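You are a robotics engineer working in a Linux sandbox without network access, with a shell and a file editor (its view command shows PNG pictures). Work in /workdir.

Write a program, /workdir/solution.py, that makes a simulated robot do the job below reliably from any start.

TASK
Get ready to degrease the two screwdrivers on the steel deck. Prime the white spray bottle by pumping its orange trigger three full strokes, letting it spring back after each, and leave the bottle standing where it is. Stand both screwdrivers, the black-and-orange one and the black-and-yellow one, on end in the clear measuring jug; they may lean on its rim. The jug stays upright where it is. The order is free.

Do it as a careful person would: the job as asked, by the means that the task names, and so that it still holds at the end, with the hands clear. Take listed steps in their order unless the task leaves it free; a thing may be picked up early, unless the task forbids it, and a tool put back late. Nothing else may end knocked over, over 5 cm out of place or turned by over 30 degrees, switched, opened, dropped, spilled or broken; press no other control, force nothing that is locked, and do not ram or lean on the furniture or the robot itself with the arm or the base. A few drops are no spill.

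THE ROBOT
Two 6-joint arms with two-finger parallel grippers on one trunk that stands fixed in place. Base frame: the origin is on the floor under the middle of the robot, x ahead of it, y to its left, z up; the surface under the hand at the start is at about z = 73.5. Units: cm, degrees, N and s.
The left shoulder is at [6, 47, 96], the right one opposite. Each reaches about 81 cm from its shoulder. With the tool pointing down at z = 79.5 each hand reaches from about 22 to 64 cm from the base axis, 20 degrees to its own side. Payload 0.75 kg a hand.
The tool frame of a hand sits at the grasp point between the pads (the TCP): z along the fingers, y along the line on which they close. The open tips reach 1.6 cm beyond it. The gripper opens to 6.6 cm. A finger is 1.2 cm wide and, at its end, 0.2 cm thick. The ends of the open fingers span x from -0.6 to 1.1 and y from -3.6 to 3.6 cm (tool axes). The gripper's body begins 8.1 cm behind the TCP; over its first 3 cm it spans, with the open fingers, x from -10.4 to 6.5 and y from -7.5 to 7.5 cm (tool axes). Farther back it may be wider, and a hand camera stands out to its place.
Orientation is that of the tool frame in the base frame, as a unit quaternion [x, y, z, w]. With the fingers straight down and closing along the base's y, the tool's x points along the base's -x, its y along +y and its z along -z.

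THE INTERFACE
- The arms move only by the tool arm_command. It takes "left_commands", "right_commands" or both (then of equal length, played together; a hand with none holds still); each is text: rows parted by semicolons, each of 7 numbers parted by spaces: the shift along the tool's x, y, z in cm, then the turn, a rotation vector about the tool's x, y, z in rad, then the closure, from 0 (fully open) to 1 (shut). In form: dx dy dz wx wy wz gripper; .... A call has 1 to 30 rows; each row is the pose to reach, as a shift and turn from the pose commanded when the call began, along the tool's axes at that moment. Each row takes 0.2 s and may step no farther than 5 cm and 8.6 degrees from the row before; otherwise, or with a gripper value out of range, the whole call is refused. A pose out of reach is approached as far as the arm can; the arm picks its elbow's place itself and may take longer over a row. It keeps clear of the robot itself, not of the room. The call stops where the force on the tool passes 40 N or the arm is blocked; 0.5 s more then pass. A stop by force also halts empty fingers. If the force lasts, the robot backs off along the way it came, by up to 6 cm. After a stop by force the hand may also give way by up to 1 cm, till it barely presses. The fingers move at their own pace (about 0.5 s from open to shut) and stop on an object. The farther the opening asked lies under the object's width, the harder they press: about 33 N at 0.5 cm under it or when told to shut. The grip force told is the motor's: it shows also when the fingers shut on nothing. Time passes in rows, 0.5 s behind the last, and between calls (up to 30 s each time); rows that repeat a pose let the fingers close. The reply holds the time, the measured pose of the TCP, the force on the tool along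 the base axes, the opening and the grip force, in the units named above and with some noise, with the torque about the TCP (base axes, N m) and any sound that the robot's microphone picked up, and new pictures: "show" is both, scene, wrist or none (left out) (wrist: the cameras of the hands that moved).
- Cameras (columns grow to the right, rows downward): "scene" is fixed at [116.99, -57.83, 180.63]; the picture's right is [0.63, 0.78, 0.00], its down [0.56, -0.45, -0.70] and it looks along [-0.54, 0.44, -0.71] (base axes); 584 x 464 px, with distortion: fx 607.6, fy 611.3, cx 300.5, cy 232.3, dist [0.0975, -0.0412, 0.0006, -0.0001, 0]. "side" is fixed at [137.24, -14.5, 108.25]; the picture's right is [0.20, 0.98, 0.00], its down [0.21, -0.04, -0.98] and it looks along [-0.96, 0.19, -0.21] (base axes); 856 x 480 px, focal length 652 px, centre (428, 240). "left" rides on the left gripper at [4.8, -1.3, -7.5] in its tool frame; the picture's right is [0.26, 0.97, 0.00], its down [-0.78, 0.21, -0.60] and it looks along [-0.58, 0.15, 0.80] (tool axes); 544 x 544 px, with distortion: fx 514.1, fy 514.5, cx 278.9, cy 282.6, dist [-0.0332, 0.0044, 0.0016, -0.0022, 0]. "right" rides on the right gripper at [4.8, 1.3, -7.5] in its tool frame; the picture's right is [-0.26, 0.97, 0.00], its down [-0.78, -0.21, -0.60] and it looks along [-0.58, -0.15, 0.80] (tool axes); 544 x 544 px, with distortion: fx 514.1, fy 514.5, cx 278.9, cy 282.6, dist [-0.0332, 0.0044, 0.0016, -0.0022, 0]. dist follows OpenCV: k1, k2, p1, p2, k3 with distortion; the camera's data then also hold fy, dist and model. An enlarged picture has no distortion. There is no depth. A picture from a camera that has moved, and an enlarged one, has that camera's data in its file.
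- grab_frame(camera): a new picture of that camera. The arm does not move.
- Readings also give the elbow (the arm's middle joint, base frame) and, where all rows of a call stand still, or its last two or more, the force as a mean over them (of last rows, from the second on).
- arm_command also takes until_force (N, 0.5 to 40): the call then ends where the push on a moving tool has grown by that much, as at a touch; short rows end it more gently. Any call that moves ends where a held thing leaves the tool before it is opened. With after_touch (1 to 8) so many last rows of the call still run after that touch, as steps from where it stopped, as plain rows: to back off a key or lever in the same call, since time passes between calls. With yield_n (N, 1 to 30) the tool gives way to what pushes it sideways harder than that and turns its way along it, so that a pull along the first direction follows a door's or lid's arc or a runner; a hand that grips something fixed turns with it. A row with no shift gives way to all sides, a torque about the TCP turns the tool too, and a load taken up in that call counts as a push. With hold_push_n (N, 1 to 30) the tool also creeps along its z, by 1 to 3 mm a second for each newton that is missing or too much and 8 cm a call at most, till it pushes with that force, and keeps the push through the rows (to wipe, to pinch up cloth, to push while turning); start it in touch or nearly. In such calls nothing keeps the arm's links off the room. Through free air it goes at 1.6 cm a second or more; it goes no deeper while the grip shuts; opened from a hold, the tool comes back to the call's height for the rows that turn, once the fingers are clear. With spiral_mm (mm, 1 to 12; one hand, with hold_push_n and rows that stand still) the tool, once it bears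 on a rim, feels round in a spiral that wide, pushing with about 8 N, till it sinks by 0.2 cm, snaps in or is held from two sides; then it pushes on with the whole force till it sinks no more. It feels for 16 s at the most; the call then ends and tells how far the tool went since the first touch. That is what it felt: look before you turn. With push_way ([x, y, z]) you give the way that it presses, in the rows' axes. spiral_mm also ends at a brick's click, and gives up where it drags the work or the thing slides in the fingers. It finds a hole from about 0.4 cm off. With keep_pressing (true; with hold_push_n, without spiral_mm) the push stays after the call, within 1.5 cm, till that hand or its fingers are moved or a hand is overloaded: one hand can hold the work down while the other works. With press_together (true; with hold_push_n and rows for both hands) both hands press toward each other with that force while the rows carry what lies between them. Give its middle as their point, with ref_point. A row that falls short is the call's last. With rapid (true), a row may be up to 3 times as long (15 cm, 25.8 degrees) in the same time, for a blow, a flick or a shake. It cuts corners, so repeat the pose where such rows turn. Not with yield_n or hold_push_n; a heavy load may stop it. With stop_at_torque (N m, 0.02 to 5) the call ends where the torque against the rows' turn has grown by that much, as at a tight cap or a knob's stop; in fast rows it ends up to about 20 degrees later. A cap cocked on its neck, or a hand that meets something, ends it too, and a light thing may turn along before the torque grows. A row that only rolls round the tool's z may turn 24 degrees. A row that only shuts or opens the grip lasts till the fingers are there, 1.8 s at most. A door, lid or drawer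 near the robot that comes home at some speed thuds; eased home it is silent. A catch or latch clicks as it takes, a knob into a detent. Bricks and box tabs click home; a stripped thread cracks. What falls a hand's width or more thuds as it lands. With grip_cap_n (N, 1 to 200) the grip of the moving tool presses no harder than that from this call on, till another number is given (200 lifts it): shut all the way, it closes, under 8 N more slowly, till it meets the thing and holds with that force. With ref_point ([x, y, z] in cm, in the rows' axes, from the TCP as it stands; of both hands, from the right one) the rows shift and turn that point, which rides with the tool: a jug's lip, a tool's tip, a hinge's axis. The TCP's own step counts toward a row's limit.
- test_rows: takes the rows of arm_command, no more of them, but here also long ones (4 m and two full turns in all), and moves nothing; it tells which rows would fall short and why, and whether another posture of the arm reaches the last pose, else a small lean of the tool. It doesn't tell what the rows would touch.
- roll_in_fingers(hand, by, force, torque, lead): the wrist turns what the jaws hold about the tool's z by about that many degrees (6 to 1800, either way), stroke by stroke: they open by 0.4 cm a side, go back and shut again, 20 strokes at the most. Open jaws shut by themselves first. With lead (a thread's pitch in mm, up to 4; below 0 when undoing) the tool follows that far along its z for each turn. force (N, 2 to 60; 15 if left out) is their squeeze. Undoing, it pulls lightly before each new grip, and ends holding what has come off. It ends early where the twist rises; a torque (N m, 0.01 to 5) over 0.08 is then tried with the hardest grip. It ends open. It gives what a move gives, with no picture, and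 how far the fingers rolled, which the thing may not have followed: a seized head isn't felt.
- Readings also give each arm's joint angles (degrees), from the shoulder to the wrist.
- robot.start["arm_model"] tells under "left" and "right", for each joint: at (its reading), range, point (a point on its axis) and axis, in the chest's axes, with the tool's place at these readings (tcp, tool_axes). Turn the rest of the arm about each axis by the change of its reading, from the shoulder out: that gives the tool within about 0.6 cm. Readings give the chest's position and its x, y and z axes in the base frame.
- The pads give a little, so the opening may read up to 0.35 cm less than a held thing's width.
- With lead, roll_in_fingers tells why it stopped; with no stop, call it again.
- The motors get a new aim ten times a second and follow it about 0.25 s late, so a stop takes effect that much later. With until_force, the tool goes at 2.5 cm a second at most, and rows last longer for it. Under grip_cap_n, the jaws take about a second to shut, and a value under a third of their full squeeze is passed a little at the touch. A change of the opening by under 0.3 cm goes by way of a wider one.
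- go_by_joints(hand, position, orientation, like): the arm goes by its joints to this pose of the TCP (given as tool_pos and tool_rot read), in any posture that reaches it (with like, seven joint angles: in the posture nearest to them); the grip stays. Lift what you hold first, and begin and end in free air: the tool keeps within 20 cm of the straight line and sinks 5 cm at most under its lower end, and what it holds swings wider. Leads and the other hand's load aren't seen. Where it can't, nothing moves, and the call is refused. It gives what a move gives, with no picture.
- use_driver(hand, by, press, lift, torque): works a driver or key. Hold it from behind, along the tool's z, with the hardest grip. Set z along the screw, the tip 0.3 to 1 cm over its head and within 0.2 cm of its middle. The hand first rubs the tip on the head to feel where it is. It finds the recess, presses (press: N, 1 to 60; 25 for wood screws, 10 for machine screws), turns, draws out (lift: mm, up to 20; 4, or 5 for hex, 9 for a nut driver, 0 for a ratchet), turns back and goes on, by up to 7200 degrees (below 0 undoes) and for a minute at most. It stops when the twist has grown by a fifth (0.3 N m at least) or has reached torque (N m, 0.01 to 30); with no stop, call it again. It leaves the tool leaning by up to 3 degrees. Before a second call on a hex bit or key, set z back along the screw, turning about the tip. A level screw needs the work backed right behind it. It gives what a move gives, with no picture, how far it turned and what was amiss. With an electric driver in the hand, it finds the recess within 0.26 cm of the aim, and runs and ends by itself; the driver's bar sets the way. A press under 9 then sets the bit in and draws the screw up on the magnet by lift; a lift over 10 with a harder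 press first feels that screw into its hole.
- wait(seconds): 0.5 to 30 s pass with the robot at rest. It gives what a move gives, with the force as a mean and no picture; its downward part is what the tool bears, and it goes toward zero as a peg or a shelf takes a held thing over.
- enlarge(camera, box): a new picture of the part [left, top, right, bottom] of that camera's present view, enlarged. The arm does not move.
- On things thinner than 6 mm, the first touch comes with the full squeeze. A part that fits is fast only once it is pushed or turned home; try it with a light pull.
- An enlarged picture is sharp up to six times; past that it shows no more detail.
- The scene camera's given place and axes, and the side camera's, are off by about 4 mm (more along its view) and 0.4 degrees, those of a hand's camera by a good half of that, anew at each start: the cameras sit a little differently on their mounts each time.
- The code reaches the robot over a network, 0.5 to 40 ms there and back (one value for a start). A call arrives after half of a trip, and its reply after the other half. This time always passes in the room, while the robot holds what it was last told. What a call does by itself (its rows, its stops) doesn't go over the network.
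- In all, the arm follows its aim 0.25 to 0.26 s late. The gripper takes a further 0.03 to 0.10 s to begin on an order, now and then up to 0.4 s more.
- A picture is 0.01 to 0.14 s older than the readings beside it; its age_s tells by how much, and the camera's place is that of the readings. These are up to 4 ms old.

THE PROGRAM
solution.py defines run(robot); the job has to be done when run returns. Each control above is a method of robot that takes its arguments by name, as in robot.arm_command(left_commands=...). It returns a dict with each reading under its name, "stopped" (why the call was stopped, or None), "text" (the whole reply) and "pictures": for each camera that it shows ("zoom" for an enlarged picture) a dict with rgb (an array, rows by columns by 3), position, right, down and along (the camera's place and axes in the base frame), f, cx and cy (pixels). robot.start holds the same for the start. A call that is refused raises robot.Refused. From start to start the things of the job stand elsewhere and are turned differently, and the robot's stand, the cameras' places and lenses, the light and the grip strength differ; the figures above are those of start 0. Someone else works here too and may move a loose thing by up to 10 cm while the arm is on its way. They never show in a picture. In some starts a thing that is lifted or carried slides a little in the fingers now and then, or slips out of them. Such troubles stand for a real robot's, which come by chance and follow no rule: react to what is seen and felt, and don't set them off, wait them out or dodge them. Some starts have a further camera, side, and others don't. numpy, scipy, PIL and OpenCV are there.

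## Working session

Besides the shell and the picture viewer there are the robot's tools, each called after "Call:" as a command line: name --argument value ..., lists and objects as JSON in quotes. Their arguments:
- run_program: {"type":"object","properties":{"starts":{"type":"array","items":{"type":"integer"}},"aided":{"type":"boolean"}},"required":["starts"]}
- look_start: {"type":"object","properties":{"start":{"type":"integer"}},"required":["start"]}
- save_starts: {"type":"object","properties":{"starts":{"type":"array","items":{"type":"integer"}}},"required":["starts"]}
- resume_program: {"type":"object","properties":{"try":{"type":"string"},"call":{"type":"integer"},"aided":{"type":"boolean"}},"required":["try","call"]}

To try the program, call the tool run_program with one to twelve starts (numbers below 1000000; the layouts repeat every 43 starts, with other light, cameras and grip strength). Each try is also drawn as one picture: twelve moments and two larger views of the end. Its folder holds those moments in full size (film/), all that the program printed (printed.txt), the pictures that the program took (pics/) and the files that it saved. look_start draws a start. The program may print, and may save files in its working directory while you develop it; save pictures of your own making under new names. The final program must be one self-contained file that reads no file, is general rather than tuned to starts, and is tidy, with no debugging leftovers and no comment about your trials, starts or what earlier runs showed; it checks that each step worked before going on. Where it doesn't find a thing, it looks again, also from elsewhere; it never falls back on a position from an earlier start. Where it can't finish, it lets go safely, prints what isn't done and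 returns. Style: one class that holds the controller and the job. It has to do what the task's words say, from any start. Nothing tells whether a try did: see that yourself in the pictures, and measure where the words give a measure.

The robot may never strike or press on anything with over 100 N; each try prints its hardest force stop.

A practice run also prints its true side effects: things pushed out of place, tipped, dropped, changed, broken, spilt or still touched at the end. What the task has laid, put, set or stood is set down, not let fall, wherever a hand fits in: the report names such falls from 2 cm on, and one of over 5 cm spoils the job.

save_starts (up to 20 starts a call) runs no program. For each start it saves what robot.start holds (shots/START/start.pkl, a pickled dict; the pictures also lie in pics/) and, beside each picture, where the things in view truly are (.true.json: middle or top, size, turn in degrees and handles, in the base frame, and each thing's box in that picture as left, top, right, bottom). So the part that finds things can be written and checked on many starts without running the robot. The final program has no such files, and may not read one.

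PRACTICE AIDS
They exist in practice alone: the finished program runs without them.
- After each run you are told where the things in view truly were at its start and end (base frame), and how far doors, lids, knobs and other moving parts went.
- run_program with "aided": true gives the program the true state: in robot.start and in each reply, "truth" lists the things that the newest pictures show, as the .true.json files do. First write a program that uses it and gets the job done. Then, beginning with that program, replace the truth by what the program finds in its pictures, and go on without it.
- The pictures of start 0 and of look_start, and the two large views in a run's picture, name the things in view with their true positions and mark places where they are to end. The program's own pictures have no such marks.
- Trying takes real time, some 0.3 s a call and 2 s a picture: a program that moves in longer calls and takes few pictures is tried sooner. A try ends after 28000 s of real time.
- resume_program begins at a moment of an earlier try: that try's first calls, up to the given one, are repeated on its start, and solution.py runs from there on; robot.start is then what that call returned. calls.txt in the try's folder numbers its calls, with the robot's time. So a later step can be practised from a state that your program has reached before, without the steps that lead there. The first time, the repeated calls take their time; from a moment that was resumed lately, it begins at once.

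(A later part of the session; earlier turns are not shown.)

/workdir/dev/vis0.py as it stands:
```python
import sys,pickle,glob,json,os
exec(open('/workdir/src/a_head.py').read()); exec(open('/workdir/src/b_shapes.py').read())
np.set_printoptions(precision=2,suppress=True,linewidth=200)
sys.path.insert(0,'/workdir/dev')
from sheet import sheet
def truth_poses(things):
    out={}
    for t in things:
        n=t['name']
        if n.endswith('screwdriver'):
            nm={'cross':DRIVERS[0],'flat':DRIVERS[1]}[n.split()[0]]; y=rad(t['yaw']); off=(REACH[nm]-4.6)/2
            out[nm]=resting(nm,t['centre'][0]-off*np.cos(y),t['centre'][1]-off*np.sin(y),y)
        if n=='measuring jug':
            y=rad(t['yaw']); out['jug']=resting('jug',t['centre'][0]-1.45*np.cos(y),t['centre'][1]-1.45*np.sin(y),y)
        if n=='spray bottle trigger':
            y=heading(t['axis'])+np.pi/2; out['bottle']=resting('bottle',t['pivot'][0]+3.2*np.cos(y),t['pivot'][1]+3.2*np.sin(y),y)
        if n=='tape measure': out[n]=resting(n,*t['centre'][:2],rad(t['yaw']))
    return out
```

```bash
cd /workdir && cat src/d_arm.py
```

```text
# ---------------------------------------------------------------- arms

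HANDS = ('left', 'right')
SIDE = {'left': 1, 'right': -1}
SHOULDER = {hand: np.array([6.0, 47 * SIDE[hand], 96]) for hand in HANDS}
READING_SIGN = {'left': np.array([-1, 1, 1, -1, 1, -1]), 'right': np.ones(6)}
UPPER_ARM, FOREARM, HAND_LENGTH, WIDEST = np.array([5.955, 0, 30]), 30.0, 19.98, 6.6
# The joints' ranges, less the straight elbow and the straight wrist, near which the tool is hard to steer.
LOWEST, HIGHEST = rad([[-175, -104, 20, -175, 10, -175], [175, 70, 172, 175, 126, 175]])
# About how far the hand's farthest part moves for each radian of a joint.
LEVER = np.array([50, 45, 38, 20, 24, 14])


def links(hand, joints):
    """The poses of the elbow, the wrist and the tool."""
    angle = np.moveaxis(np.asarray(joints, float), -1, 0)
    elbow = pose(SHOULDER[hand]) @ turned(Z, angle[0]) @ turned(Y, angle[1]) @ pose(UPPER_ARM)
    wrist = elbow @ turned(Y, angle[2]) @ pose(FOREARM * Z)
    return elbow, wrist, wrist @ turned(Z, angle[3]) @ turned(Y, angle[4]) @ turned(Z, angle[5]) @ pose(HAND_LENGTH * Z)


def joints_for(hand, frames):
    """The joint angles for tool poses. A pose out of reach gets a straight elbow, which is out of range."""
    x, y, z = np.moveaxis(frames[..., :3, 3] - HAND_LENGTH * frames[..., :3, 2] - SHOULDER[hand], -1, 0)
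    upper, crank = np.linalg.norm(UPPER_ARM), np.arctan2(UPPER_ARM[0], UPPER_ARM[2])
    bend = np.arccos(np.clip((x * x + y * y + z * z - upper ** 2 - FOREARM ** 2) / (2 * upper * FOREARM), -1, 1))
    swing = np.arctan2(y, x)
    lift = np.arctan2(np.hypot(x, y), z) - np.arctan2(FOREARM * np.sin(bend), upper + FOREARM * np.cos(bend)) - crank
    rest = turned(Y, -lift - bend - crank) @ turned(Z, -swing) @ frames
    return np.stack([swing, lift, bend + crank, np.arctan2(rest[..., 1, 2], rest[..., 0, 2]),
                     np.arccos(np.clip(rest[..., 2, 2], -1, 1)), np.arctan2(rest[..., 2, 1], -rest[..., 2, 0])], -1)


def leeway(joints):
    """How far the nearest joint is from the end of its range."""
    return np.minimum(joints - LOWEST, HIGHEST - joints).min(-1)


def sweep(corners, step):
    """Joint angles along straight legs through the corners, about step (cm) apart."""
    legs = [np.linspace(first, second, int(np.linalg.norm((second - first) * LEVER) / step) + 2)[1:]
            for first, second in zip(corners, corners[1:])]
    return np.vstack([corners[0]] + legs)


def finger_balls(opening):
    """Balls (x, y, z, radius) in the tool frame that fill the fingers."""
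    one = [(0.33, 0.15, 1.1, 0.55), (0.2, 0.45, 0, 0.9), (0.1, 0.85, -1.4, 1.25), (0.7, 1.3, -3, 1.25),
           (-0.7, 1.3, -3, 1.25), (1.4, 1.6, -5, 1.5), (-1.4, 1.6, -5, 1.5), (0, 1.6, -6.5, 1.9)]
    return np.array([(x, side * (y + opening / 2), z, radius) for x, y, z, radius in one for side in (1, -1)])


def hand_balls(hand):
    """The same for the rest of the hand: rail, plate, camera, motor housing, body and wrist."""
    return np.array([(0, y, -8.5, 2.3) for y in (-6, -3, 0, 3, 6)]
                    + [(x, y, -8.5, 1.8) for x in (-2.2, 2.2) for y in (-3.5, 0, 3.5)]
                    + [(5.3, -1.3 * SIDE[hand], -8.4, 2.0), (3.5, 0, -10.5, 2.0), (-5.5, 0, -11.3, 2.7)]
                    + [(x, y, -11.3, 2.5) for x in (-7, -9.2) for y in (-1, 1)]
                    + [(-0.5, 0, z, 3.6) for z in (-12, -15, -18, -21)])


def driver_balls(name, in_hand):
    """The same for a screwdriver that has this pose in the tool frame."""
    stations = np.array([(x, 1.7) for x in (-3.2, -1.5, 0.3, 2)] + [(x, 1.4) for x in (3.5, 4.8)]
                        + [(x, 0.4) for x in np.linspace(6.5, REACH[name] - 0.4, 7)])
    return np.column_stack([place(in_hand, np.outer(stations[:, 0], X)), stations[:, 1]])


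def arm_balls(hand, joints, carried):
    """The centres, in the base frame, and the radii of the balls that the tool carries and those of the arm."""
    elbow, _, tool = links(hand, joints)
    upper = SHOULDER[hand] + np.linspace(0.2, 1, 5)[:, None] * (elbow[..., None, :3, 3] - SHOULDER[hand])
    lower = place(elbow @ turned(Y, np.asarray(joints)[..., 2]), np.outer(np.linspace(5, 26, 6), Z))
    return (np.concatenate([place(tool, carried[:, :3]), lower, upper], -2),
            np.concatenate([carried[:, 3], np.full(6, 3.8), np.full(5, 5.0)]))


def clearance(centres, radii, tree, floor=DECK, most=6.0):
    """For each set of balls, its least distance from the points in the tree, the deck, the robot's own stand
    and the post at the deck's left end."""
    x, y, z = np.moveaxis(centres, -1, 0)
    room = np.minimum.reduce([z - floor, np.maximum(x - 19, z - 88), np.maximum(30 - x, 66 - y), np.hypot(x, y) - 6,
                              tree.query(centres, distance_upper_bound=most + radii.max())[0]])
    return np.minimum((room - radii).min(-1), most)


def blocked_view(eye, points, centres, radii):
    """For each set of balls and its points, the share of the points that the balls hide from the eye."""
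    rays = points - eye
    length = np.linalg.norm(rays, axis=-1)[..., None]
    along = (rays / length) @ np.swapaxes(centres - eye, -1, -2)
    aside = ((centres - eye) ** 2).sum(-1)[..., None, :] - along ** 2
    return ((aside < radii ** 2) & (along < length)).any(-1).mean(-1)


def grip_on(way, tilt, roll, station, opening):
    """The tool's pose in the frame of a lying screwdriver, with the fingertips just above the deck.

    The tool's x points to the tip (way 1) or the butt (way -1), and the fingers lean toward the tip by tilt.
    """
    grip = pose(turn=roll * X) @ pose(turn=(np.pi - tilt) * Y) @ pose(turn=(way > 0) * np.pi * Z)
    tips = place(grip, np.vstack([points for _, points in finger_shape(opening)]))
    rise = max(0.55 - 1.52 - tips[:, 2].min(), 0) / grip[2, 2]
    return shifted(grip, station * X + rise * grip[:3, 2])


# ---------------------------------------------------------------- planning

HOVER = JUG_HEIGHT + 3.0
RELEASE_OPENING = 5.2


def route(hand, start, goal, carried, tree):
    """Corners, as joint angles, of a short way that keeps clear of things; None if there is none."""
    def judge(corners):
        path = sweep(corners, 2.5)
        room = clearance(*arm_balls(hand, path, carried), tree)
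        length = np.linalg.norm(np.diff(path, axis=0) * LEVER, axis=1).sum()
        if room.min() < min(2.0, room[0] - 0.3, room[-1] - 0.3):
            return np.inf
        return length + 4 * (np.maximum(4.5 - room, 0) ** 2).sum()

    def raised(joints):
        tool = links(hand, joints)[2]
        inward = (SHOULDER[hand] - tool[:3, 3]) * (0.15, 0.15, 0)
        found = joints_for(hand, np.array([shifted(tool, k * inward + up * Z) for k in (0, 1) for up in (8, 18)]))
        found = joints + wrap(found - joints)
        return [[]] + [[via] for via in found[leeway(found) > 0]]

    ways = [[start] + first + last + [goal] for first in raised(start) for last in raised(goal)]
    costs = [judge(way) for way in ways]
    chance = np.random.default_rng(0)
    for attempt in range(400):
        if attempt >= 60 and min(costs) < np.inf:
            break
        way = ways[np.argmin(costs)] if min(costs) < np.inf else ways[chance.integers(len(ways))]
        if len(way) < 5:
            leg = chance.integers(1, len(way))
            via = way[leg - 1] + chance.uniform(0.2, 0.8) * (way[leg] - way[leg - 1])
            via = via + chance.uniform(0.1, 0.6) * chance.normal((0, -0.5, -0.3, 0, 0, 0), (1, 0.7, 0.7, 1.5, 1, 1.5))
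            ways.append(way[:leg] + [np.clip(via, LOWEST + 0.05, HIGHEST - 0.05)] + way[leg:])
            costs.append(judge(ways[-1]) + 3 * (len(way) - 1))
    return ways[np.argmin(costs)] if min(costs) < np.inf else None


def rate_poses(hand, tools, carried, tree):
    """For each sequence of tool poses: the joints' least leeway and the hand's least clearance."""
    joints = joints_for(hand, tools)
    spare = np.where(np.abs(np.diff(joints, axis=-2)).max((-1, -2)) < 1.5, leeway(joints).min(-1), -1)
    room = np.full(len(tools), -9.0)
    if (spare > 0).any():
        room[spare > 0] = clearance(*arm_balls(hand, joints[spare > 0], carried), tree, DECK - 2.5).min(-1)
    return spare, room


def look_pose(tool):
    """Where the hand stands to see what it is going to grip at this pose."""
    return tool @ pose((4, 0, -12))


def grasp_options(hand, lying, tree):
    """Grips on a lying screwdriver that the hand can reach, each as (merit, grip, opening)."""
    options = []
    for opening in (WIDEST, 5.4):
        kinds = list(itertools.product((-1, 1), rad([-15, 0, 15, 28, 40]), rad([0, -10, 10]), (-1.8, -0.6)))
        grips = np.array([grip_on(*kind, opening) for kind in kinds])
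        tools = np.stack([lying @ grips @ pose(-back * Z) for back in (0, 2.5, 5)] + [look_pose(lying @ grips)], 1)
        spare, room = rate_poses(hand, tools, np.vstack([finger_balls(opening), hand_balls(hand)]), tree)
        body = hand_balls(hand)
        room = np.minimum(room, (place(tools[:, 0], body[:, :3])[..., 2] - body[:, 3]).min(-1) - DECK)
        for (way, tilt, roll, station), grip, slack, free in zip(kinds, grips, spare, room):
            if slack > rad(3) and free > 0.3:
                merit = (1.5 * min(free, 2.5) + min(slack / rad(20), 1) - 3 * abs(roll) - 1.5 * abs(tilt - rad(10))
                         - 0.3 * way - 0.3 * (station + 1.8) + 0.4 * (opening - WIDEST))
                options.append((merit, grip, opening))
    return options


def stand_option(hand, name, in_hand, jug, tree, neighbour, eye):
    """The best way to stand a held screwdriver in the jug, as (merit, tip, side, spin), or None.

    in_hand is its pose in the tool frame, neighbour a tree of what is in the jug, eye a camera that should see it.
    """
    leans = [(place(pose(turn=side * Z), (along, across, 0))[:2], side) for side in rad(np.arange(0, 360, 30))
             for along, across in ((-1.0, 0), (-0.3, 1.5), (-0.3, -1.5))]
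    spins = rad(np.arange(0, 360, 15))
    stands = np.array([standing(name, jug, tip, side, 0.5) for tip, side in leans])
    own = driver_balls(name, np.eye(4))
    apart = np.full(len(stands), 2.5)
    if neighbour is not None:
        for up in np.arange(0, HOVER, 1.5):
            distance = neighbour.query(place(shifted(stands, up * Z), own[:, :3]))[0]
            apart = np.minimum(apart, (distance - own[:, 3]).min(-1))
    drivers = (stands[:, None] @ turned(X, spins)).reshape(-1, 4, 4)
    tool = drivers @ inverse(in_hand)
    tools = np.stack([shifted(tool, up * Z) for up in (HOVER, 9, 4, 0)]
                     + [shifted(tool @ pose(-back * Z), 0.4 * back * Z) for back in (3, 7)], 1)
    carried = np.vstack([finger_balls(RELEASE_OPENING), hand_balls(hand)])
    spare, room = rate_poses(hand, tools, carried, tree)
    good = np.flatnonzero((spare > rad(3)) & (room > 0.3))
    if not len(good):
        return None
    marks = place(shifted(drivers[good], HOVER * Z), np.outer((-4, 3.5, 5, 9, 14), X))
    hidden = blocked_view(eye, marks, *arm_balls(hand, joints_for(hand, tools[good, 0]), carried))
    lean = good // len(spins)
    merit = (1.5 * np.minimum(room[good], 2.5) + np.minimum(spare[good] / rad(20), 1) + 1.2 * apart[lean]
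             - 2.5 * hidden - 0.2 * (lean % 3 > 0))
    best = good[merit.argmax()]
    return (merit.max(), *leans[best // len(spins)], spins[best % len(spins)])
```

```bash
cd /workdir && cat src/e_job.py
```

```text
# ---------------------------------------------------------------- the job

SURE = 0.68
# In the bottle's frame: where the tool stands between trigger and collar, and where the rear finger bears.
PUMP_POINT, COLLAR_BACK = np.array([-1.45, 0, 20.3]), np.array([1.63, 0, 21.2])
PUMP_APPROACH = [(6, 0, -11), (2.5, 0, -6.5), (-0.4, 0, -3.6), (-0.4, 0, -2.8), (-0.4, 0, 0)]
# How far a joint's aim has to lie from its angle before it moves down, and up. The shoulder's is for a long reach.
LEADS = rad([[-0.2, -2.3, -0.5, -0.2, -0.2, -0.2], [0.2, -0.1, 0.5, 0.2, 0.2, 0.2]])


class Job:
    """The controller for both arms, what is known about the deck, and the steps of the job."""

    def __init__(self, robot):
        self.robot = robot
        self.reading = dict(robot.start)
        self.aim = {hand: self.tool(hand) for hand in HANDS}
        self.trim = {hand: np.zeros_like(LEADS) for hand in HANDS}
        self.closure = dict.fromkeys(HANDS, 0.0)
        self.held = dict.fromkeys(HANDS)
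        self.first_views = {camera: camera_of(picture) for camera, picture in robot.start['pictures'].items()}
        self.greys = {camera: deck_colour(view) for camera, view in self.first_views.items()}
        self.fixed_cameras = [camera for camera in ('scene', 'side') if camera in self.first_views]
        self.mounts = {hand: [] for hand in HANDS}
        self.bias = {hand: np.zeros(3) for hand in HANDS}
        self.things = {}
        self.surveyed = set()
        self.handle = np.zeros(len(JUG_YAWS))
        self.in_jug = set()
        self.strokes = 0
        self.heard = ''

    # ------------------------------------------------------------ readings and moves

    def call(self, control, **arguments):
        reply = getattr(self.robot, control)(**arguments)
        self.reading.update(reply)
        self.heard += str(reply.get('heard') or '')
        return reply

    def tool(self, hand):
        return pose(self.reading[hand + '_tool_pos'], Rotation.from_quat(self.reading[hand + '_tool_rot']).as_rotvec())

    def joints(self, hand):
        return joints_for(hand, self.tool(hand))

    def opening(self, hand):
        return self.reading[hand + '_opening']

    def carried(self, hand):
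        """The balls that fill the hand and what it holds."""
        load = [driver_balls(*self.held[hand])] if self.held[hand] else []
        return np.vstack([finger_balls(self.opening(hand)), hand_balls(hand)] + load)

    def send(self, hand, aims, closures, **options):
        """Plays tool poses and closures as rows. Gives the reason if the robot stopped on the way."""
        rows, last = [], self.aim[hand]
        for aim, closure in zip(aims, closures):
            distance, angle = gap(last, aim)
            count = int(max(distance / 4.6, angle / 0.14)) + 1
            rows += [(step, closure) for step in between(last, aim, np.arange(1, count + 1) / count)]
            last = aim
        while rows:
            count = len(rows) if len(rows) <= 30 else min(30, len(rows) - 8)
            batch, rows = rows[:count], rows[count:]
            steps = [(inverse(self.aim[hand]) @ aim, closure) for aim, closure in batch]
            text = ';'.join(' '.join(f'{value:.5f}' for value in (*step[:3, 3], *turn_of(step), closure))
                            for step, closure in steps)
            stopped = self.call('arm_command', **{hand + '_commands': text}, **options)['stopped']
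            self.aim[hand], self.closure[hand] = batch[-1]
            if stopped:
                self.aim[hand] = self.tool(hand)
                return stopped
        return None

    def follow(self, hand, path, closures=None, learn=False, may_stop=False, **options):
        """Moves along joint angles. Each joint's aim leads it by what friction and sag take, which it may learn."""
        now = self.joints(hand)
        lead = wrap(joints_for(hand, self.aim[hand]) - now)
        aims = []
        for joints, tool in zip(path, links(hand, path)[2]):
            reach = np.clip((np.linalg.norm((tool[:3, 3] - SHOULDER[hand])[:2]) - 15) / 35, 0.15, 1.2)
            down, up = LEADS * (1, reach, 1, 1, 1, 1) + self.trim[hand]
            lead = np.clip(lead + 10 * (joints - now), np.minimum(down, up - 1e-3), up)
            aims.append(joints + lead)
            now = joints
        closures = [self.closure[hand]] * len(path) if closures is None else list(closures)
        stopped = self.send(hand, links(hand, aims + aims[-1:])[2], closures + closures[-1:], **options)
        if stopped and not may_stop:
            raise RuntimeError(f'the {hand} arm was stopped: {stopped}')
        if learn and not stopped:
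            miss = 0.7 * np.clip(wrap(now - self.joints(hand)), -0.012, 0.012)
            self.trim[hand] = np.clip(self.trim[hand] + miss * [lead <= down, lead >= up], -rad(1.5), rad(1.5))
        return stopped

    def line(self, hand, goals, pace):
        """Joint angles along straight lines from the tool through these poses, about pace (cm) apart."""
        frames, last = [], self.tool(hand)
        for goal in goals:
            distance, angle = gap(last, goal)
            count = int(max(distance, 25 * angle) / pace) + 1
            shares = np.arange(1.0, count + 1)
            if goal is goals[-1]:
                shares = np.append(shares[:-1], count - np.array([0.4, 0.1, 0]))
            frames.extend(between(last, goal, shares / count))
            last = goal
        path = joints_for(hand, np.array(frames))
        if leeway(path).min() < -rad(2) or np.abs(np.diff([self.joints(hand), *path], axis=0)).max() > 0.6:
            raise RuntimeError(f'the {hand} arm cannot follow a straight line there')
        return path

    def glide(self, hand, *goals, pace=1.5, within=0.6):
        """Moves the tool in straight lines through these poses, and corrects it till it is within so much of the
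        last one along each of its axes."""
        self.follow(hand, self.line(hand, goals, pace), learn=pace <= 1.5)
        for _ in range(3):
            if np.all(np.abs((inverse(goals[-1]) @ self.tool(hand))[:3, 3]) < within):
                break
            self.follow(hand, self.line(hand, goals[-1:], pace), learn=True)

    def obstacles(self, hand, skip=None):
        """A tree of points on everything that this hand must not touch."""
        held = [load[0] for load in self.held.values() if load]
        clouds = [place(frame, SKINS[name]) for name, frame in self.things.items() if name not in held + [skip]]
        if 'jug' in self.things:
            yaws = JUG_YAWS[self.handle > self.handle.max() - 1.5]
            clouds.append(place(pose(self.things['jug'][:3, 3]) @ turned(Z, yaws), JUG_TRIM).reshape(-1, 3))
        if 'bottle' not in self.things:
            clouds.append(np.mgrid[34:68:2, -20:42:2, DECK + 27:DECK + 28].reshape(3, -1).T)
        other = HANDS[hand == 'left']
        centres, radii = arm_balls(other, self.joints(other), self.carried(other))
        clouds.append((centres[:, None] + radii[:, None, None] * np.vstack([np.eye(3), -np.eye(3)])).reshape(-1, 3))
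        return cKDTree(np.vstack(clouds))

    def travel(self, hand, goal):
        """Takes the tool to a pose on a way that keeps clear of things."""
        corners = route(hand, self.joints(hand), joints_for(hand, goal), self.carried(hand), self.obstacles(hand))
        if corners is None:
            raise RuntimeError(f'the {hand} arm finds no free way')
        fine = sweep(corners, 0.25)
        tools = links(hand, fine)[2]
        turns = Rotation.from_matrix(np.swapaxes(tools[:-1, :3, :3], 1, 2) @ tools[1:, :3, :3]).magnitude()
        effort = np.maximum.reduce([np.linalg.norm(np.diff(tools[:, :3, 3], axis=0), axis=1) / 3.5, turns / 0.125,
                                    np.abs(np.diff(fine, axis=0)).max(1) / 0.16])
        run = np.append(0, np.cumsum(effort))
        speeds = np.ones(int(run[-1]) + 4)
        speeds[:2], speeds[-2:] = (0.3, 0.7), (0.6, 0.25)
        self.follow(hand, fine[np.searchsorted(run, np.cumsum(speeds) / speeds.sum() * run[-1]).clip(0, len(run) - 1)])

    def set_opening(self, hand, opening, **options):
        self.send(hand, [self.aim[hand]] * 3, [1 - opening / WIDEST] * 3, **options)

    def park(self, hand):
        goal = pose((27, 45 * SIDE[hand], 106), np.pi * Y)
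        if gap(self.tool(hand), goal)[0] > 4:
            self.travel(hand, goal)

    def draw_back(self):
        """Takes both hands from where they start, which may be beside the post, to their parking places."""
        for hand in HANDS:
            tool = self.tool(hand)
            x, y, z = tool[:3, 3]
            stops = (x, min(y, 52), z), (min(x, 30), min(y, 52), max(z, 104)), (27, 45 * SIDE[hand], 106)
            self.glide(hand, *(shifted(tool, stop - tool[:3, 3]) for stop in stops), pace=3, within=3)

    # ------------------------------------------------------------ looking

    def fixed_view(self, camera, centre=None, radius=0.0):
        """A new view from a fixed camera; with a centre, enlarged to so many cm around it. None if it is outside."""
        if centre is None:
            picture = self.call('grab_frame', camera=camera)['pictures'][camera]
        else:
            wide = self.first_views[camera]
            pixel, depth = project(wide, centre)
            half = radius * wide['lens'][0, 0] / max(depth, 20)
            box = np.clip([pixel - half, pixel + half], 0, wide['seen'].shape[::-1])
            if (box[1] - box[0]).min() < 0.8 * half:
                return None
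            picture = self.call('enlarge', camera=camera, box=[int(value) for value in box.ravel()])['pictures']['zoom']
        return classify(camera_of(picture), self.greys[camera])

    def hand_view(self, hand):
        """A new view from a hand's camera, with the fingers masked. Open fingers tell how the camera is mounted."""
        view = classify(camera_of(self.call('grab_frame', camera=hand)['pictures'][hand]), self.greys[hand])
        tool, fingers = self.tool(hand), finger_shape(self.opening(hand))
        if self.opening(hand) > WIDEST - 0.2:
            shift, share = fit(view, fingers, lambda numbers: tool @ pose(numbers), [0.25] * 3, ('dark',), 30)
            if share > 0.6:
                self.mounts[hand].append(shift)
        if self.mounts[hand]:
            view['pose'] = shifted(view['pose'], -tool[:3, :3] @ np.median(self.mounts[hand], 0))
        view['seen'] &= cv2.dilate((draw(view, fingers, tool)[0] >= 0).astype(np.uint8), np.ones((7, 7))) == 0
        view['pivot'] = tool[:3, 3]
        return view

    def note(self, name, sighting, shift=np.zeros(3)):
        """Keeps where a resting thing was seen."""
        frame = shifted(resting(name, *sighting['state']), shift)
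        if name == 'jug':
            stayed = name in self.things and gap(self.things[name], frame)[0] < 3
            self.handle = 0.7 * self.handle * stayed + sighting['handle']
        self.things[name] = frame

    def survey(self, names):
        """Looks for these things with the scene camera, and gives the names of those that it saw."""
        wide, found = self.fixed_view('scene'), set()
        for name in names:
            rough = sight(wide, name)
            if rough is None or rough['score'] < 0.35:
                continue
            close = self.fixed_view('scene', place(rough['pose'], ANCHOR[name]), 17)
            fine = close and sight(close, name, rough['state'][:2], (12, 12))
            if fine and fine['score'] > SURE:
                self.note(name, fine)
                found.add(name)
        self.surveyed = self.surveyed - set(names) | found
        return found

    def loose_things(self):
        held = [load[0] for load in self.held.values() if load]
        return [name for name in SHAPES if name not in self.in_jug and name not in held]

    def look_from(self, hand):
        """Notes the resting things that a hand's camera sees, and gives their sightings in that arm's own terms."""
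        view = self.hand_view(hand)
        sightings = {name: sight(view, name) for name in self.loose_things()}
        sightings = {name: seen for name, seen in sightings.items()
                     if seen and seen['score'] > SURE and seen['shown'] > 0.6}
        shifts = {name: self.things[name][:3, 3] - resting(name, *seen['state'])[:3, 3]
                  for name, seen in sightings.items() if name in self.surveyed}
        agreed = {name: shift for name, shift in shifts.items() if np.linalg.norm(shift) < 3.5}
        if agreed:
            self.bias[hand] = np.mean(list(agreed.values()), 0)
        for name, seen in sightings.items():
            if name not in agreed:
                self.note(name, seen, self.bias[hand])
                self.surveyed.discard(name)
        return sightings

    # ------------------------------------------------------------ the bottle

    def plan_pumping(self):
        """The hand and its pose in the bottle's frame, with the trigger and the collar between the fingers."""
        options = []
        for hand in HANDS:
            kinds = list(itertools.product((-1, 1), rad([0, 12, 24])))
            grips = np.array([pose(PUMP_POINT, way * np.pi / 2 * Z) @ pose(turn=(np.pi / 2 + pitch) * Y)
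                              @ pose(turn=np.pi * Z) for way, pitch in kinds])
            tools = np.stack([self.things['bottle'] @ grips @ pose(offset) for offset in PUMP_APPROACH], 1)
            spare, room = rate_poses(hand, tools, self.carried(hand), self.obstacles(hand, 'bottle'))
            options += [(min(free, 3) + min(slack / rad(20), 1) - 2 * pitch, hand, grip)
                        for (_, pitch), grip, slack, free in zip(kinds, grips, spare, room) if slack > rad(3) and free > 0.5]
        if not options:
            raise RuntimeError('no hand can reach the trigger')
        return max(options, key=lambda option: option[0])[1:]

    def see_head(self, hand, bottle, pull=0.0):
        """The bottle's pose, shifted to where the hand's camera sees its head."""
        seen = track(self.hand_view(hand), 'bottle', bottle, 0.8, rad(2), bottle_shape(pull))
        if seen['score'] < 0.55:
            raise RuntimeError('the head of the bottle was lost from sight')
        return shifted(bottle, place(seen['pose'], PUMP_POINT) - place(bottle, PUMP_POINT))

    def reach_trigger(self, hand, grip):
        """Leads the open fingers round the trigger by the hand's camera, and gives the bottle's pose as seen."""
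        expected = self.things['bottle']
        self.travel(hand, expected @ grip @ pose(PUMP_APPROACH[0]))
        seen = self.look_from(hand).get('bottle')
        if seen is None or gap(expected, self.things['bottle'])[0] > 3:
            raise RuntimeError('the bottle is not where it was')
        self.glide(hand, seen['pose'] @ grip @ pose(PUMP_APPROACH[1]), pace=1.0)
        seen = track(self.hand_view(hand), 'bottle', seen['pose'], 0.8, rad(2))
        if seen['score'] < 0.55:
            raise RuntimeError('the head of the bottle was lost from sight')
        bottle = seen['pose']
        for offset in PUMP_APPROACH[2:-1]:
            self.glide(hand, bottle @ grip @ pose(offset), pace=1.0, within=(0.25, 0.12, 0.4))
            bottle = self.see_head(hand, bottle)
        self.glide(hand, bottle @ grip @ pose(PUMP_APPROACH[-1]), pace=0.5, within=(0.4, 0.25, 0.4))
        return self.centre_on_trigger(hand, bottle, grip)

    def centre_on_trigger(self, hand, bottle, grip):
        """Sets the open fingers so that neither touches the bottle, which may have crept and lean on one."""
        for _ in range(8):
            bottle = self.see_head(hand, bottle)
            off = place(inverse(bottle), self.tool(hand)[:3, 3]) - PUMP_POINT
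            if np.all(np.abs(off) < (0.17, 0.45, 0.25)):
                break
            self.glide(hand, bottle @ grip, pace=0.5, within=(0.22, 0.13, 0.4))
        return bottle

    def squeeze(self, hand, bottle, grip, closures):
        """Works the fingers while the hand shifts and rolls, so that one stays on the collar and the other
        follows the trigger's arc."""
        shares = np.clip((np.array(closures) - 0.1) / 0.22, 0, 1)
        tools = np.array([bottle @ pose(COLLAR_BACK, -rad(2.5) * share * Y) @ pose(0.75 * share * X - COLLAR_BACK) @ grip
                          for share in shares])
        if self.follow(hand, joints_for(hand, tools), closures, may_stop=True):
            self.follow(hand, joints_for(hand, tools[-3:]), closures[-3:], may_stop=True)
            self.set_opening(hand, WIDEST * (1 - closures[-1]))

    def stroke_is_full(self, hand, bottle):
        """The pump clicks at the end of its stroke. Failing that, the jaws' width and the picture have to agree."""
        if 'click' in self.heard:
            return True
        if not 3.9 < self.opening(hand) < 5.0:
            return False
        view = self.hand_view(hand)
        full, short = (track(view, 'bottle', bottle, 0.8, rad(2), bottle_shape(pull))['score']
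                       for pull in (STROKE, 0.7 * STROKE))
        return full > max(short, 0.55)

    def leave_trigger(self, hand, bottle, grip):
        """Lowers the fingers to the thin neck, under the trigger, draws them off and sees that the bottle stays."""
        below = bottle @ pose((0.5, 0, -1.7)) @ grip
        for _ in range(3):
            self.glide(hand, bottle @ pose(-1.4 * Z) @ grip, below, pace=0.4, within=(0.25, 0.4, 1))
            self.glide(hand, below @ pose(-3 * Z), pace=0.6, within=9)
            if gap(self.see_head(hand, bottle), bottle)[0] < 1.2:
                break
            self.glide(hand, below, pace=0.6)
            bottle = self.see_head(hand, bottle)
            below = bottle @ pose((0.5, 0, -1.7)) @ grip
        self.glide(hand, below @ pose(-7 * Z), bottle @ grip @ pose(PUMP_APPROACH[0]), within=9)

    def prime(self):
        self.locate('bottle')
        hand, grip = self.plan_pumping()
        bottle = self.reach_trigger(hand, grip)
        steps = np.arange(0.07, 0.4, 0.06)
        for _ in range(5):
            self.heard = ''
            self.squeeze(hand, bottle, grip, [*steps, 1, 1])
            full = self.stroke_is_full(hand, bottle)
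            self.squeeze(hand, bottle, grip, [*steps[::-1], 0, 0])
            self.strokes += full
            bottle = self.centre_on_trigger(hand, bottle, grip)
            if self.strokes == 3:
                break
        self.leave_trigger(hand, bottle, grip)
        self.park(hand)

    # ------------------------------------------------------------ the screwdrivers

    def locate(self, name):
        if name not in self.survey([name]) and name not in self.things:
            raise RuntimeError(f'the {name} was not found')

    def plan_standing(self, hand, name, in_hand):
        others = [place(self.things[other], SKINS[other]) for other in self.in_jug]
        return stand_option(hand, name, in_hand, self.things['jug'], self.obstacles(hand, name),
                            cKDTree(np.vstack(others)) if others else None, self.first_views['scene']['pose'][:3, 3])

    def plan_grasp(self, name):
        """The hand, its pose on the screwdriver and its opening that serve best for both picking and standing it."""
        options = [(merit, hand, grip, opening) for hand in HANDS
                   for merit, grip, opening in grasp_options(hand, self.things[name], self.obstacles(hand, name))]
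        kinds, plans = set(), []
        for merit, hand, grip, opening in sorted(options, key=lambda option: -option[0]):
            kind = hand, round(grip[0, 2], 1), grip[0, 0] > 0, round(grip[0, 3])
            if kind not in kinds and len(plans) < 10:
                kinds.add(kind)
                stand = self.plan_standing(hand, name, inverse(grip))
                if stand:
                    plans.append((merit + stand[0], hand, grip, opening))
        if not plans:
            raise RuntimeError(f'no hand can take the {name} to the jug')
        return max(plans, key=lambda plan: plan[0])[1:]

    def pick_up(self, name):
        """Grips a screwdriver's handle by the hand's camera and lifts it. Gives the hand."""
        self.locate(name)
        hand, grip, opening = self.plan_grasp(name)
        self.park(HANDS[hand == 'left'])
        expected = self.things[name]
        self.travel(hand, look_pose(expected @ grip))
        seen = self.look_from(hand).get(name)
        if seen is None or np.any(np.array(gap(expected, self.things[name])) > (3, rad(15))):
            raise RuntimeError(f'the {name} is not where it was')
        self.glide(hand, seen['pose'] @ grip @ pose((1, 0, -5)))
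        seen = track(self.hand_view(hand), name, seen['pose'], 0.7, rad(1.5))
        if seen['score'] < 0.55:
            raise RuntimeError(f'the {name} was lost from sight')
        lying = seen['pose']
        if opening < WIDEST:
            self.set_opening(hand, opening)
        self.glide(hand, lying @ grip @ pose(-2.5 * Z), lying @ grip, pace=0.8, within=0.3)
        self.set_opening(hand, 0)
        in_hand = inverse(self.tool(hand)) @ lying
        self.held[hand] = name, shifted(inverse(grip), (in_hand[:3, 3] - inverse(grip)[:3, 3]) * (1, 0, 1))
        self.check_grip(hand)
        self.glide(hand, shifted(self.tool(hand), 8 * Z), pace=1.2, within=9)
        return hand

    def check_grip(self, hand):
        if not 2.0 < self.opening(hand) < 3.9:
            name, self.held[hand] = self.held[hand][0], None
            raise RuntimeError(f'the {name} is not in the fingers')

    def see_load(self, hand):
        """Checks that the screwdriver is still held, and sees from the hand how it lies in the fingers."""
        self.check_grip(hand)
        name, in_hand = self.held[hand]
        view, tool = self.hand_view(hand), self.tool(hand)
        seen = match(view, name, lambda numbers: tool @ pose(numbers[:3], numbers[3:]) @ in_hand,
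                     [0.8, 0.15, 0.4, rad(1.5), rad(6), rad(1.5)], 1.0)
        if seen['score'] > 0.55:
            self.held[hand] = name, inverse(tool) @ seen['pose']
        return self.held[hand][1]

    def watch_load(self, hand, in_hand):
        """Where the scene camera sees the held screwdriver, as a pose in the tool frame as it is read."""
        name, tool = self.held[hand][0], self.tool(hand)
        view = self.fixed_view('scene', place(tool @ in_hand, 5 * X), 16)
        if view is None:
            return in_hand
        seen = seek(view, name, [shifted(tool @ in_hand, (x, y, 0)) for x in np.arange(-5, 5.1, 0.4)
                                 for y in np.arange(-5, 5.1, 0.4)], self.hiding_fingers(hand))
        return inverse(tool) @ seen['pose'] if seen['score'] > 0.55 else in_hand

    def hiding_fingers(self, hand):
        name, in_hand = self.held[hand]
        return [(None, place(inverse(in_hand), points)) for _, points in finger_shape(self.opening(hand))]

    def stand_in_jug(self, hand):
        name = self.held[hand][0]
        for _ in range(4):
            in_hand = self.see_load(hand)
            self.locate('jug')
            jug, option = self.things['jug'], self.plan_standing(hand, name, in_hand)
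            if option is None:
                raise RuntimeError(f'the {hand} hand cannot stand the {name} in the jug')
            _, tip, side, spin = option

            def goal(up, short):
                frame = standing(name, self.things['jug'], tip, side, short) @ turned(X, spin)
                return shifted(frame, up * Z) @ inverse(in_hand)

            self.travel(hand, goal(HOVER, 1.5))
            slid = gap(in_hand, self.see_load(hand))
            self.locate('jug')
            if gap(jug, self.things['jug'])[0] < 2 and slid[0] < 1 and slid[1] < rad(10):
                break
        else:
            raise RuntimeError(f'the {name} could not be brought over the jug')
        in_hand = self.watch_load(hand, self.held[hand][1])
        self.glide(hand, goal(HOVER, 1.5), within=0.5)
        in_hand = self.watch_load(hand, in_hand)
        self.glide(hand, goal(HOVER - 1, 1.5), goal(5, 1.5), within=0.5)
        in_hand = self.watch_load(hand, in_hand)
        self.glide(hand, goal(1.8, 0.5), pace=0.8, within=0.5)
        self.watch_load(hand, in_hand)
        self.follow(hand, self.line(hand, [goal(-1.8, 0.5)], 0.25), may_stop=True, until_force=5)
        self.watch_load(hand, in_hand)
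        self.things[name] = self.tool(hand) @ in_hand
        self.set_opening(hand, RELEASE_OPENING)
        self.held[hand] = None
        self.in_jug.add(name)
        self.fixed_view('scene', place(self.things[name], 5 * X), 16)
        tool = self.tool(hand)
        self.glide(hand, shifted(tool @ pose(-7 * Z), 2.8 * Z), pace=0.8, within=9)
        self.set_opening(hand, WIDEST)
        self.park(hand)
        self.fixed_view('scene', place(self.things[name], 5 * X), 16)

    def run(self):
        self.draw_back()
        self.survey(self.loose_things())
        self.prime()
        for name in DRIVERS:
            self.stand_in_jug(self.pick_up(name))


def run(robot):
    Job(robot).run()
```

```bash
cd /workdir && cat dev/tail.py dev/logs.py dev/sheet.py
```

```text
# ================================================================ practice harness
import pickle, traceback, time
np.set_printoptions(precision=2, suppress=True, linewidth=200)
LOG = []
def _strip(reply):
    r = {k: v for k, v in reply.items() if k != 'pictures'}
    r['pictures'] = {c: dict({k: v for k, v in p.items() if k != 'rgb'}, png=cv2.imencode('.png', np.asarray(p['rgb'])[..., ::-1])[1].tobytes())
                     for c, p in (reply.get('pictures') or {}).items()}
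    return r
def _wrap_fn(name):
    inner = globals()[name]
    def outer(view, thing, *a, **k):
        r = inner(view, thing, *a, **k)
        LOG.append((name, thing, r and {k: v for k, v in r.items()}, view['pose'], a if name != 'seek' else a[1:]))
        if r and (name != 'sight' or r['score'] > 0.4):
            print('   ', name, thing, 'score %.2f shown %.2f' % (r['score'], r['shown']), r['pose'][:3, 3], 'yaw %.0f' % np.degrees(heading(r['pose'][:3, 0])), r['numbers'][:3], np.degrees(r['numbers'][3:]) if name != 'sight' else '')
        return r
    globals()[name] = outer
_wrap_fn('sight'); _wrap_fn('track'); _wrap_fn('seek')
class Dev(Job):
    n = 0
    def call(self, control, **arguments):
        reply = super().call(control, **arguments)
        self.n += 1
        LOG.append(('call', control, arguments, _strip(reply), self.n))
        if reply.get('stopped'): print('STOP', reply['stopped'])
        for t in reply.get('truth') or []:
            if control != 'arm_command':
                if 'now' in t and self.strokes < 3: print('      truth trigger', t['now'], t['pivot'])
                if t['name'].endswith('screwdriver') and t['centre'][2] > 76: print('      truth', {k: v for k, v in t.items() if k not in ('box', 'size')})
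                if t['name'] == 'measuring jug' and control == 'enlarge' and any(self.held.values()): print('      truth jug', t['centre'], t['yaw'], t['tilt'])
        if reply.get('heard'): print('HEARD', reply['heard'])
        return reply
    def follow(self, hand, path, closures=None, learn=False, **options):
        try:
            return super().follow(hand, path, closures, learn, **options)
        finally:
            goal = links(hand, path[-1])[2]; tool = self.tool(hand)
            print('#%d t%.0f' % (self.n, self.reading['time_s']), hand[0], len(path), tool[:3, 3], 'miss', tool[:3, 3] - goal[:3, 3], np.degrees(wrap(self.joints(hand) - path[-1])), 'o', self.opening(hand), self.reading[hand + '_gripper_force'], 'F', self.reading[hand + '_wrist_force'])
    def see_load(self, hand):
        before = self.held[hand][1]; r = super().see_load(hand); d = inverse(before) @ r
        print('    load', r[:3, 3], 'change', d[:3, 3], np.degrees(turn_of(d)))
        return r
    def plan_grasp(self, name):
        h, g, o = r = super().plan_grasp(name)
        print('PLAN', name, h, 'way %d tilt %d roll %d g %.1f o %.1f' % (np.sign(g[0,0]), np.degrees(np.arcsin(g[0,2])), np.degrees(np.arcsin(g[1,2])), g[0,3], o))
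        return r
def run(robot):
    job = Dev(robot)
    LOG.append(('call', 'start', {}, _strip(robot.start), 0))
    try:
        MAIN(job)
    except Exception:
        print(traceback.format_exc())
    finally:
        print('mounts', {h: np.array(m).round(2).tolist() for h, m in job.mounts.items()})
        print('leads', {h: np.degrees(m) for h, m in job.trim.items()})
        pickle.dump(LOG, open('log.pkl', 'wb'))
def MAIN(job):
    job.run()
import sys,pickle,glob,json,os
for f in sorted(glob.glob('/workdir/src/*.py')): exec(open(f).read())
np.set_printoptions(precision=2,suppress=True,linewidth=200)
sys.path.insert(0,'/workdir/dev')
from sheet import sheet
exec(open('/workdir/dev/vis0.py').read().split('from sheet import sheet')[1])
exec(open('/workdir/dev/vis1.py').read().split('\n',1)[1])
def load_run(n):
    d=glob.glob('/workdir/runs/%03d_*'%int(n))[0]; L=pickle.load(open(d+'/log.pkl','rb')); calls={}; state={}
    for e in L:
        if e[0]=='call':
            r=e[3]
            for p in r['pictures'].values(): p['rgb']=cv2.imdecode(np.frombuffer(p['png'],np.uint8),1)[...,::-1]
            state={**state,**r}; calls[e[4]]=dict(state,control=e[1],args=e[2],pictures=r['pictures'],fits=[],own=r)
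            last=e[4]
        else: calls[last]['fits'].append(e)
    greys={c:deck_colour(camera_of(p)) for c,p in calls[0]['pictures'].items()}
    return calls,greys
def view_of(calls,greys,n,mount=None):
    c=calls[n]; cam=c['args']['camera']
    if cam in HANDS and c['control']=='grab_frame': return hand_view(c,cam,greys[cam],mount)
    return classify(camera_of(list(c['pictures'].values())[0]),greys[cam])
import sys,cv2,numpy as np,glob,os
def sheet(files,out,cols=4,w=480,labels=None):
    ims=[]
    for i,f in enumerate(files):
        im=cv2.imread(f) if isinstance(f,str) else f
        if im is None: im=np.zeros((100,100,3),np.uint8)
        im=cv2.resize(im,(w,int(im.shape[0]*w/im.shape[1])),interpolation=cv2.INTER_AREA)
        lab=labels[i] if labels else (f[-36:] if isinstance(f,str) else str(i))
        cv2.putText(im,str(lab),(3,14),0,0.45,(0,255,0),1)
        ims.append(im)
    h=max(i.shape[0] for i in ims)
    ims=[np.pad(i,((0,h-i.shape[0]),(0,0),(0,0))) for i in ims]
    while len(ims)%cols: ims.append(np.zeros_like(ims[0]))
    cv2.imwrite(out,np.vstack([np.hstack(ims[i:i+cols]) for i in range(0,len(ims),cols)]))
if __name__=='__main__':
    sheet(sys.argv[4:],sys.argv[1],int(sys.argv[2]),int(sys.argv[3]))
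```

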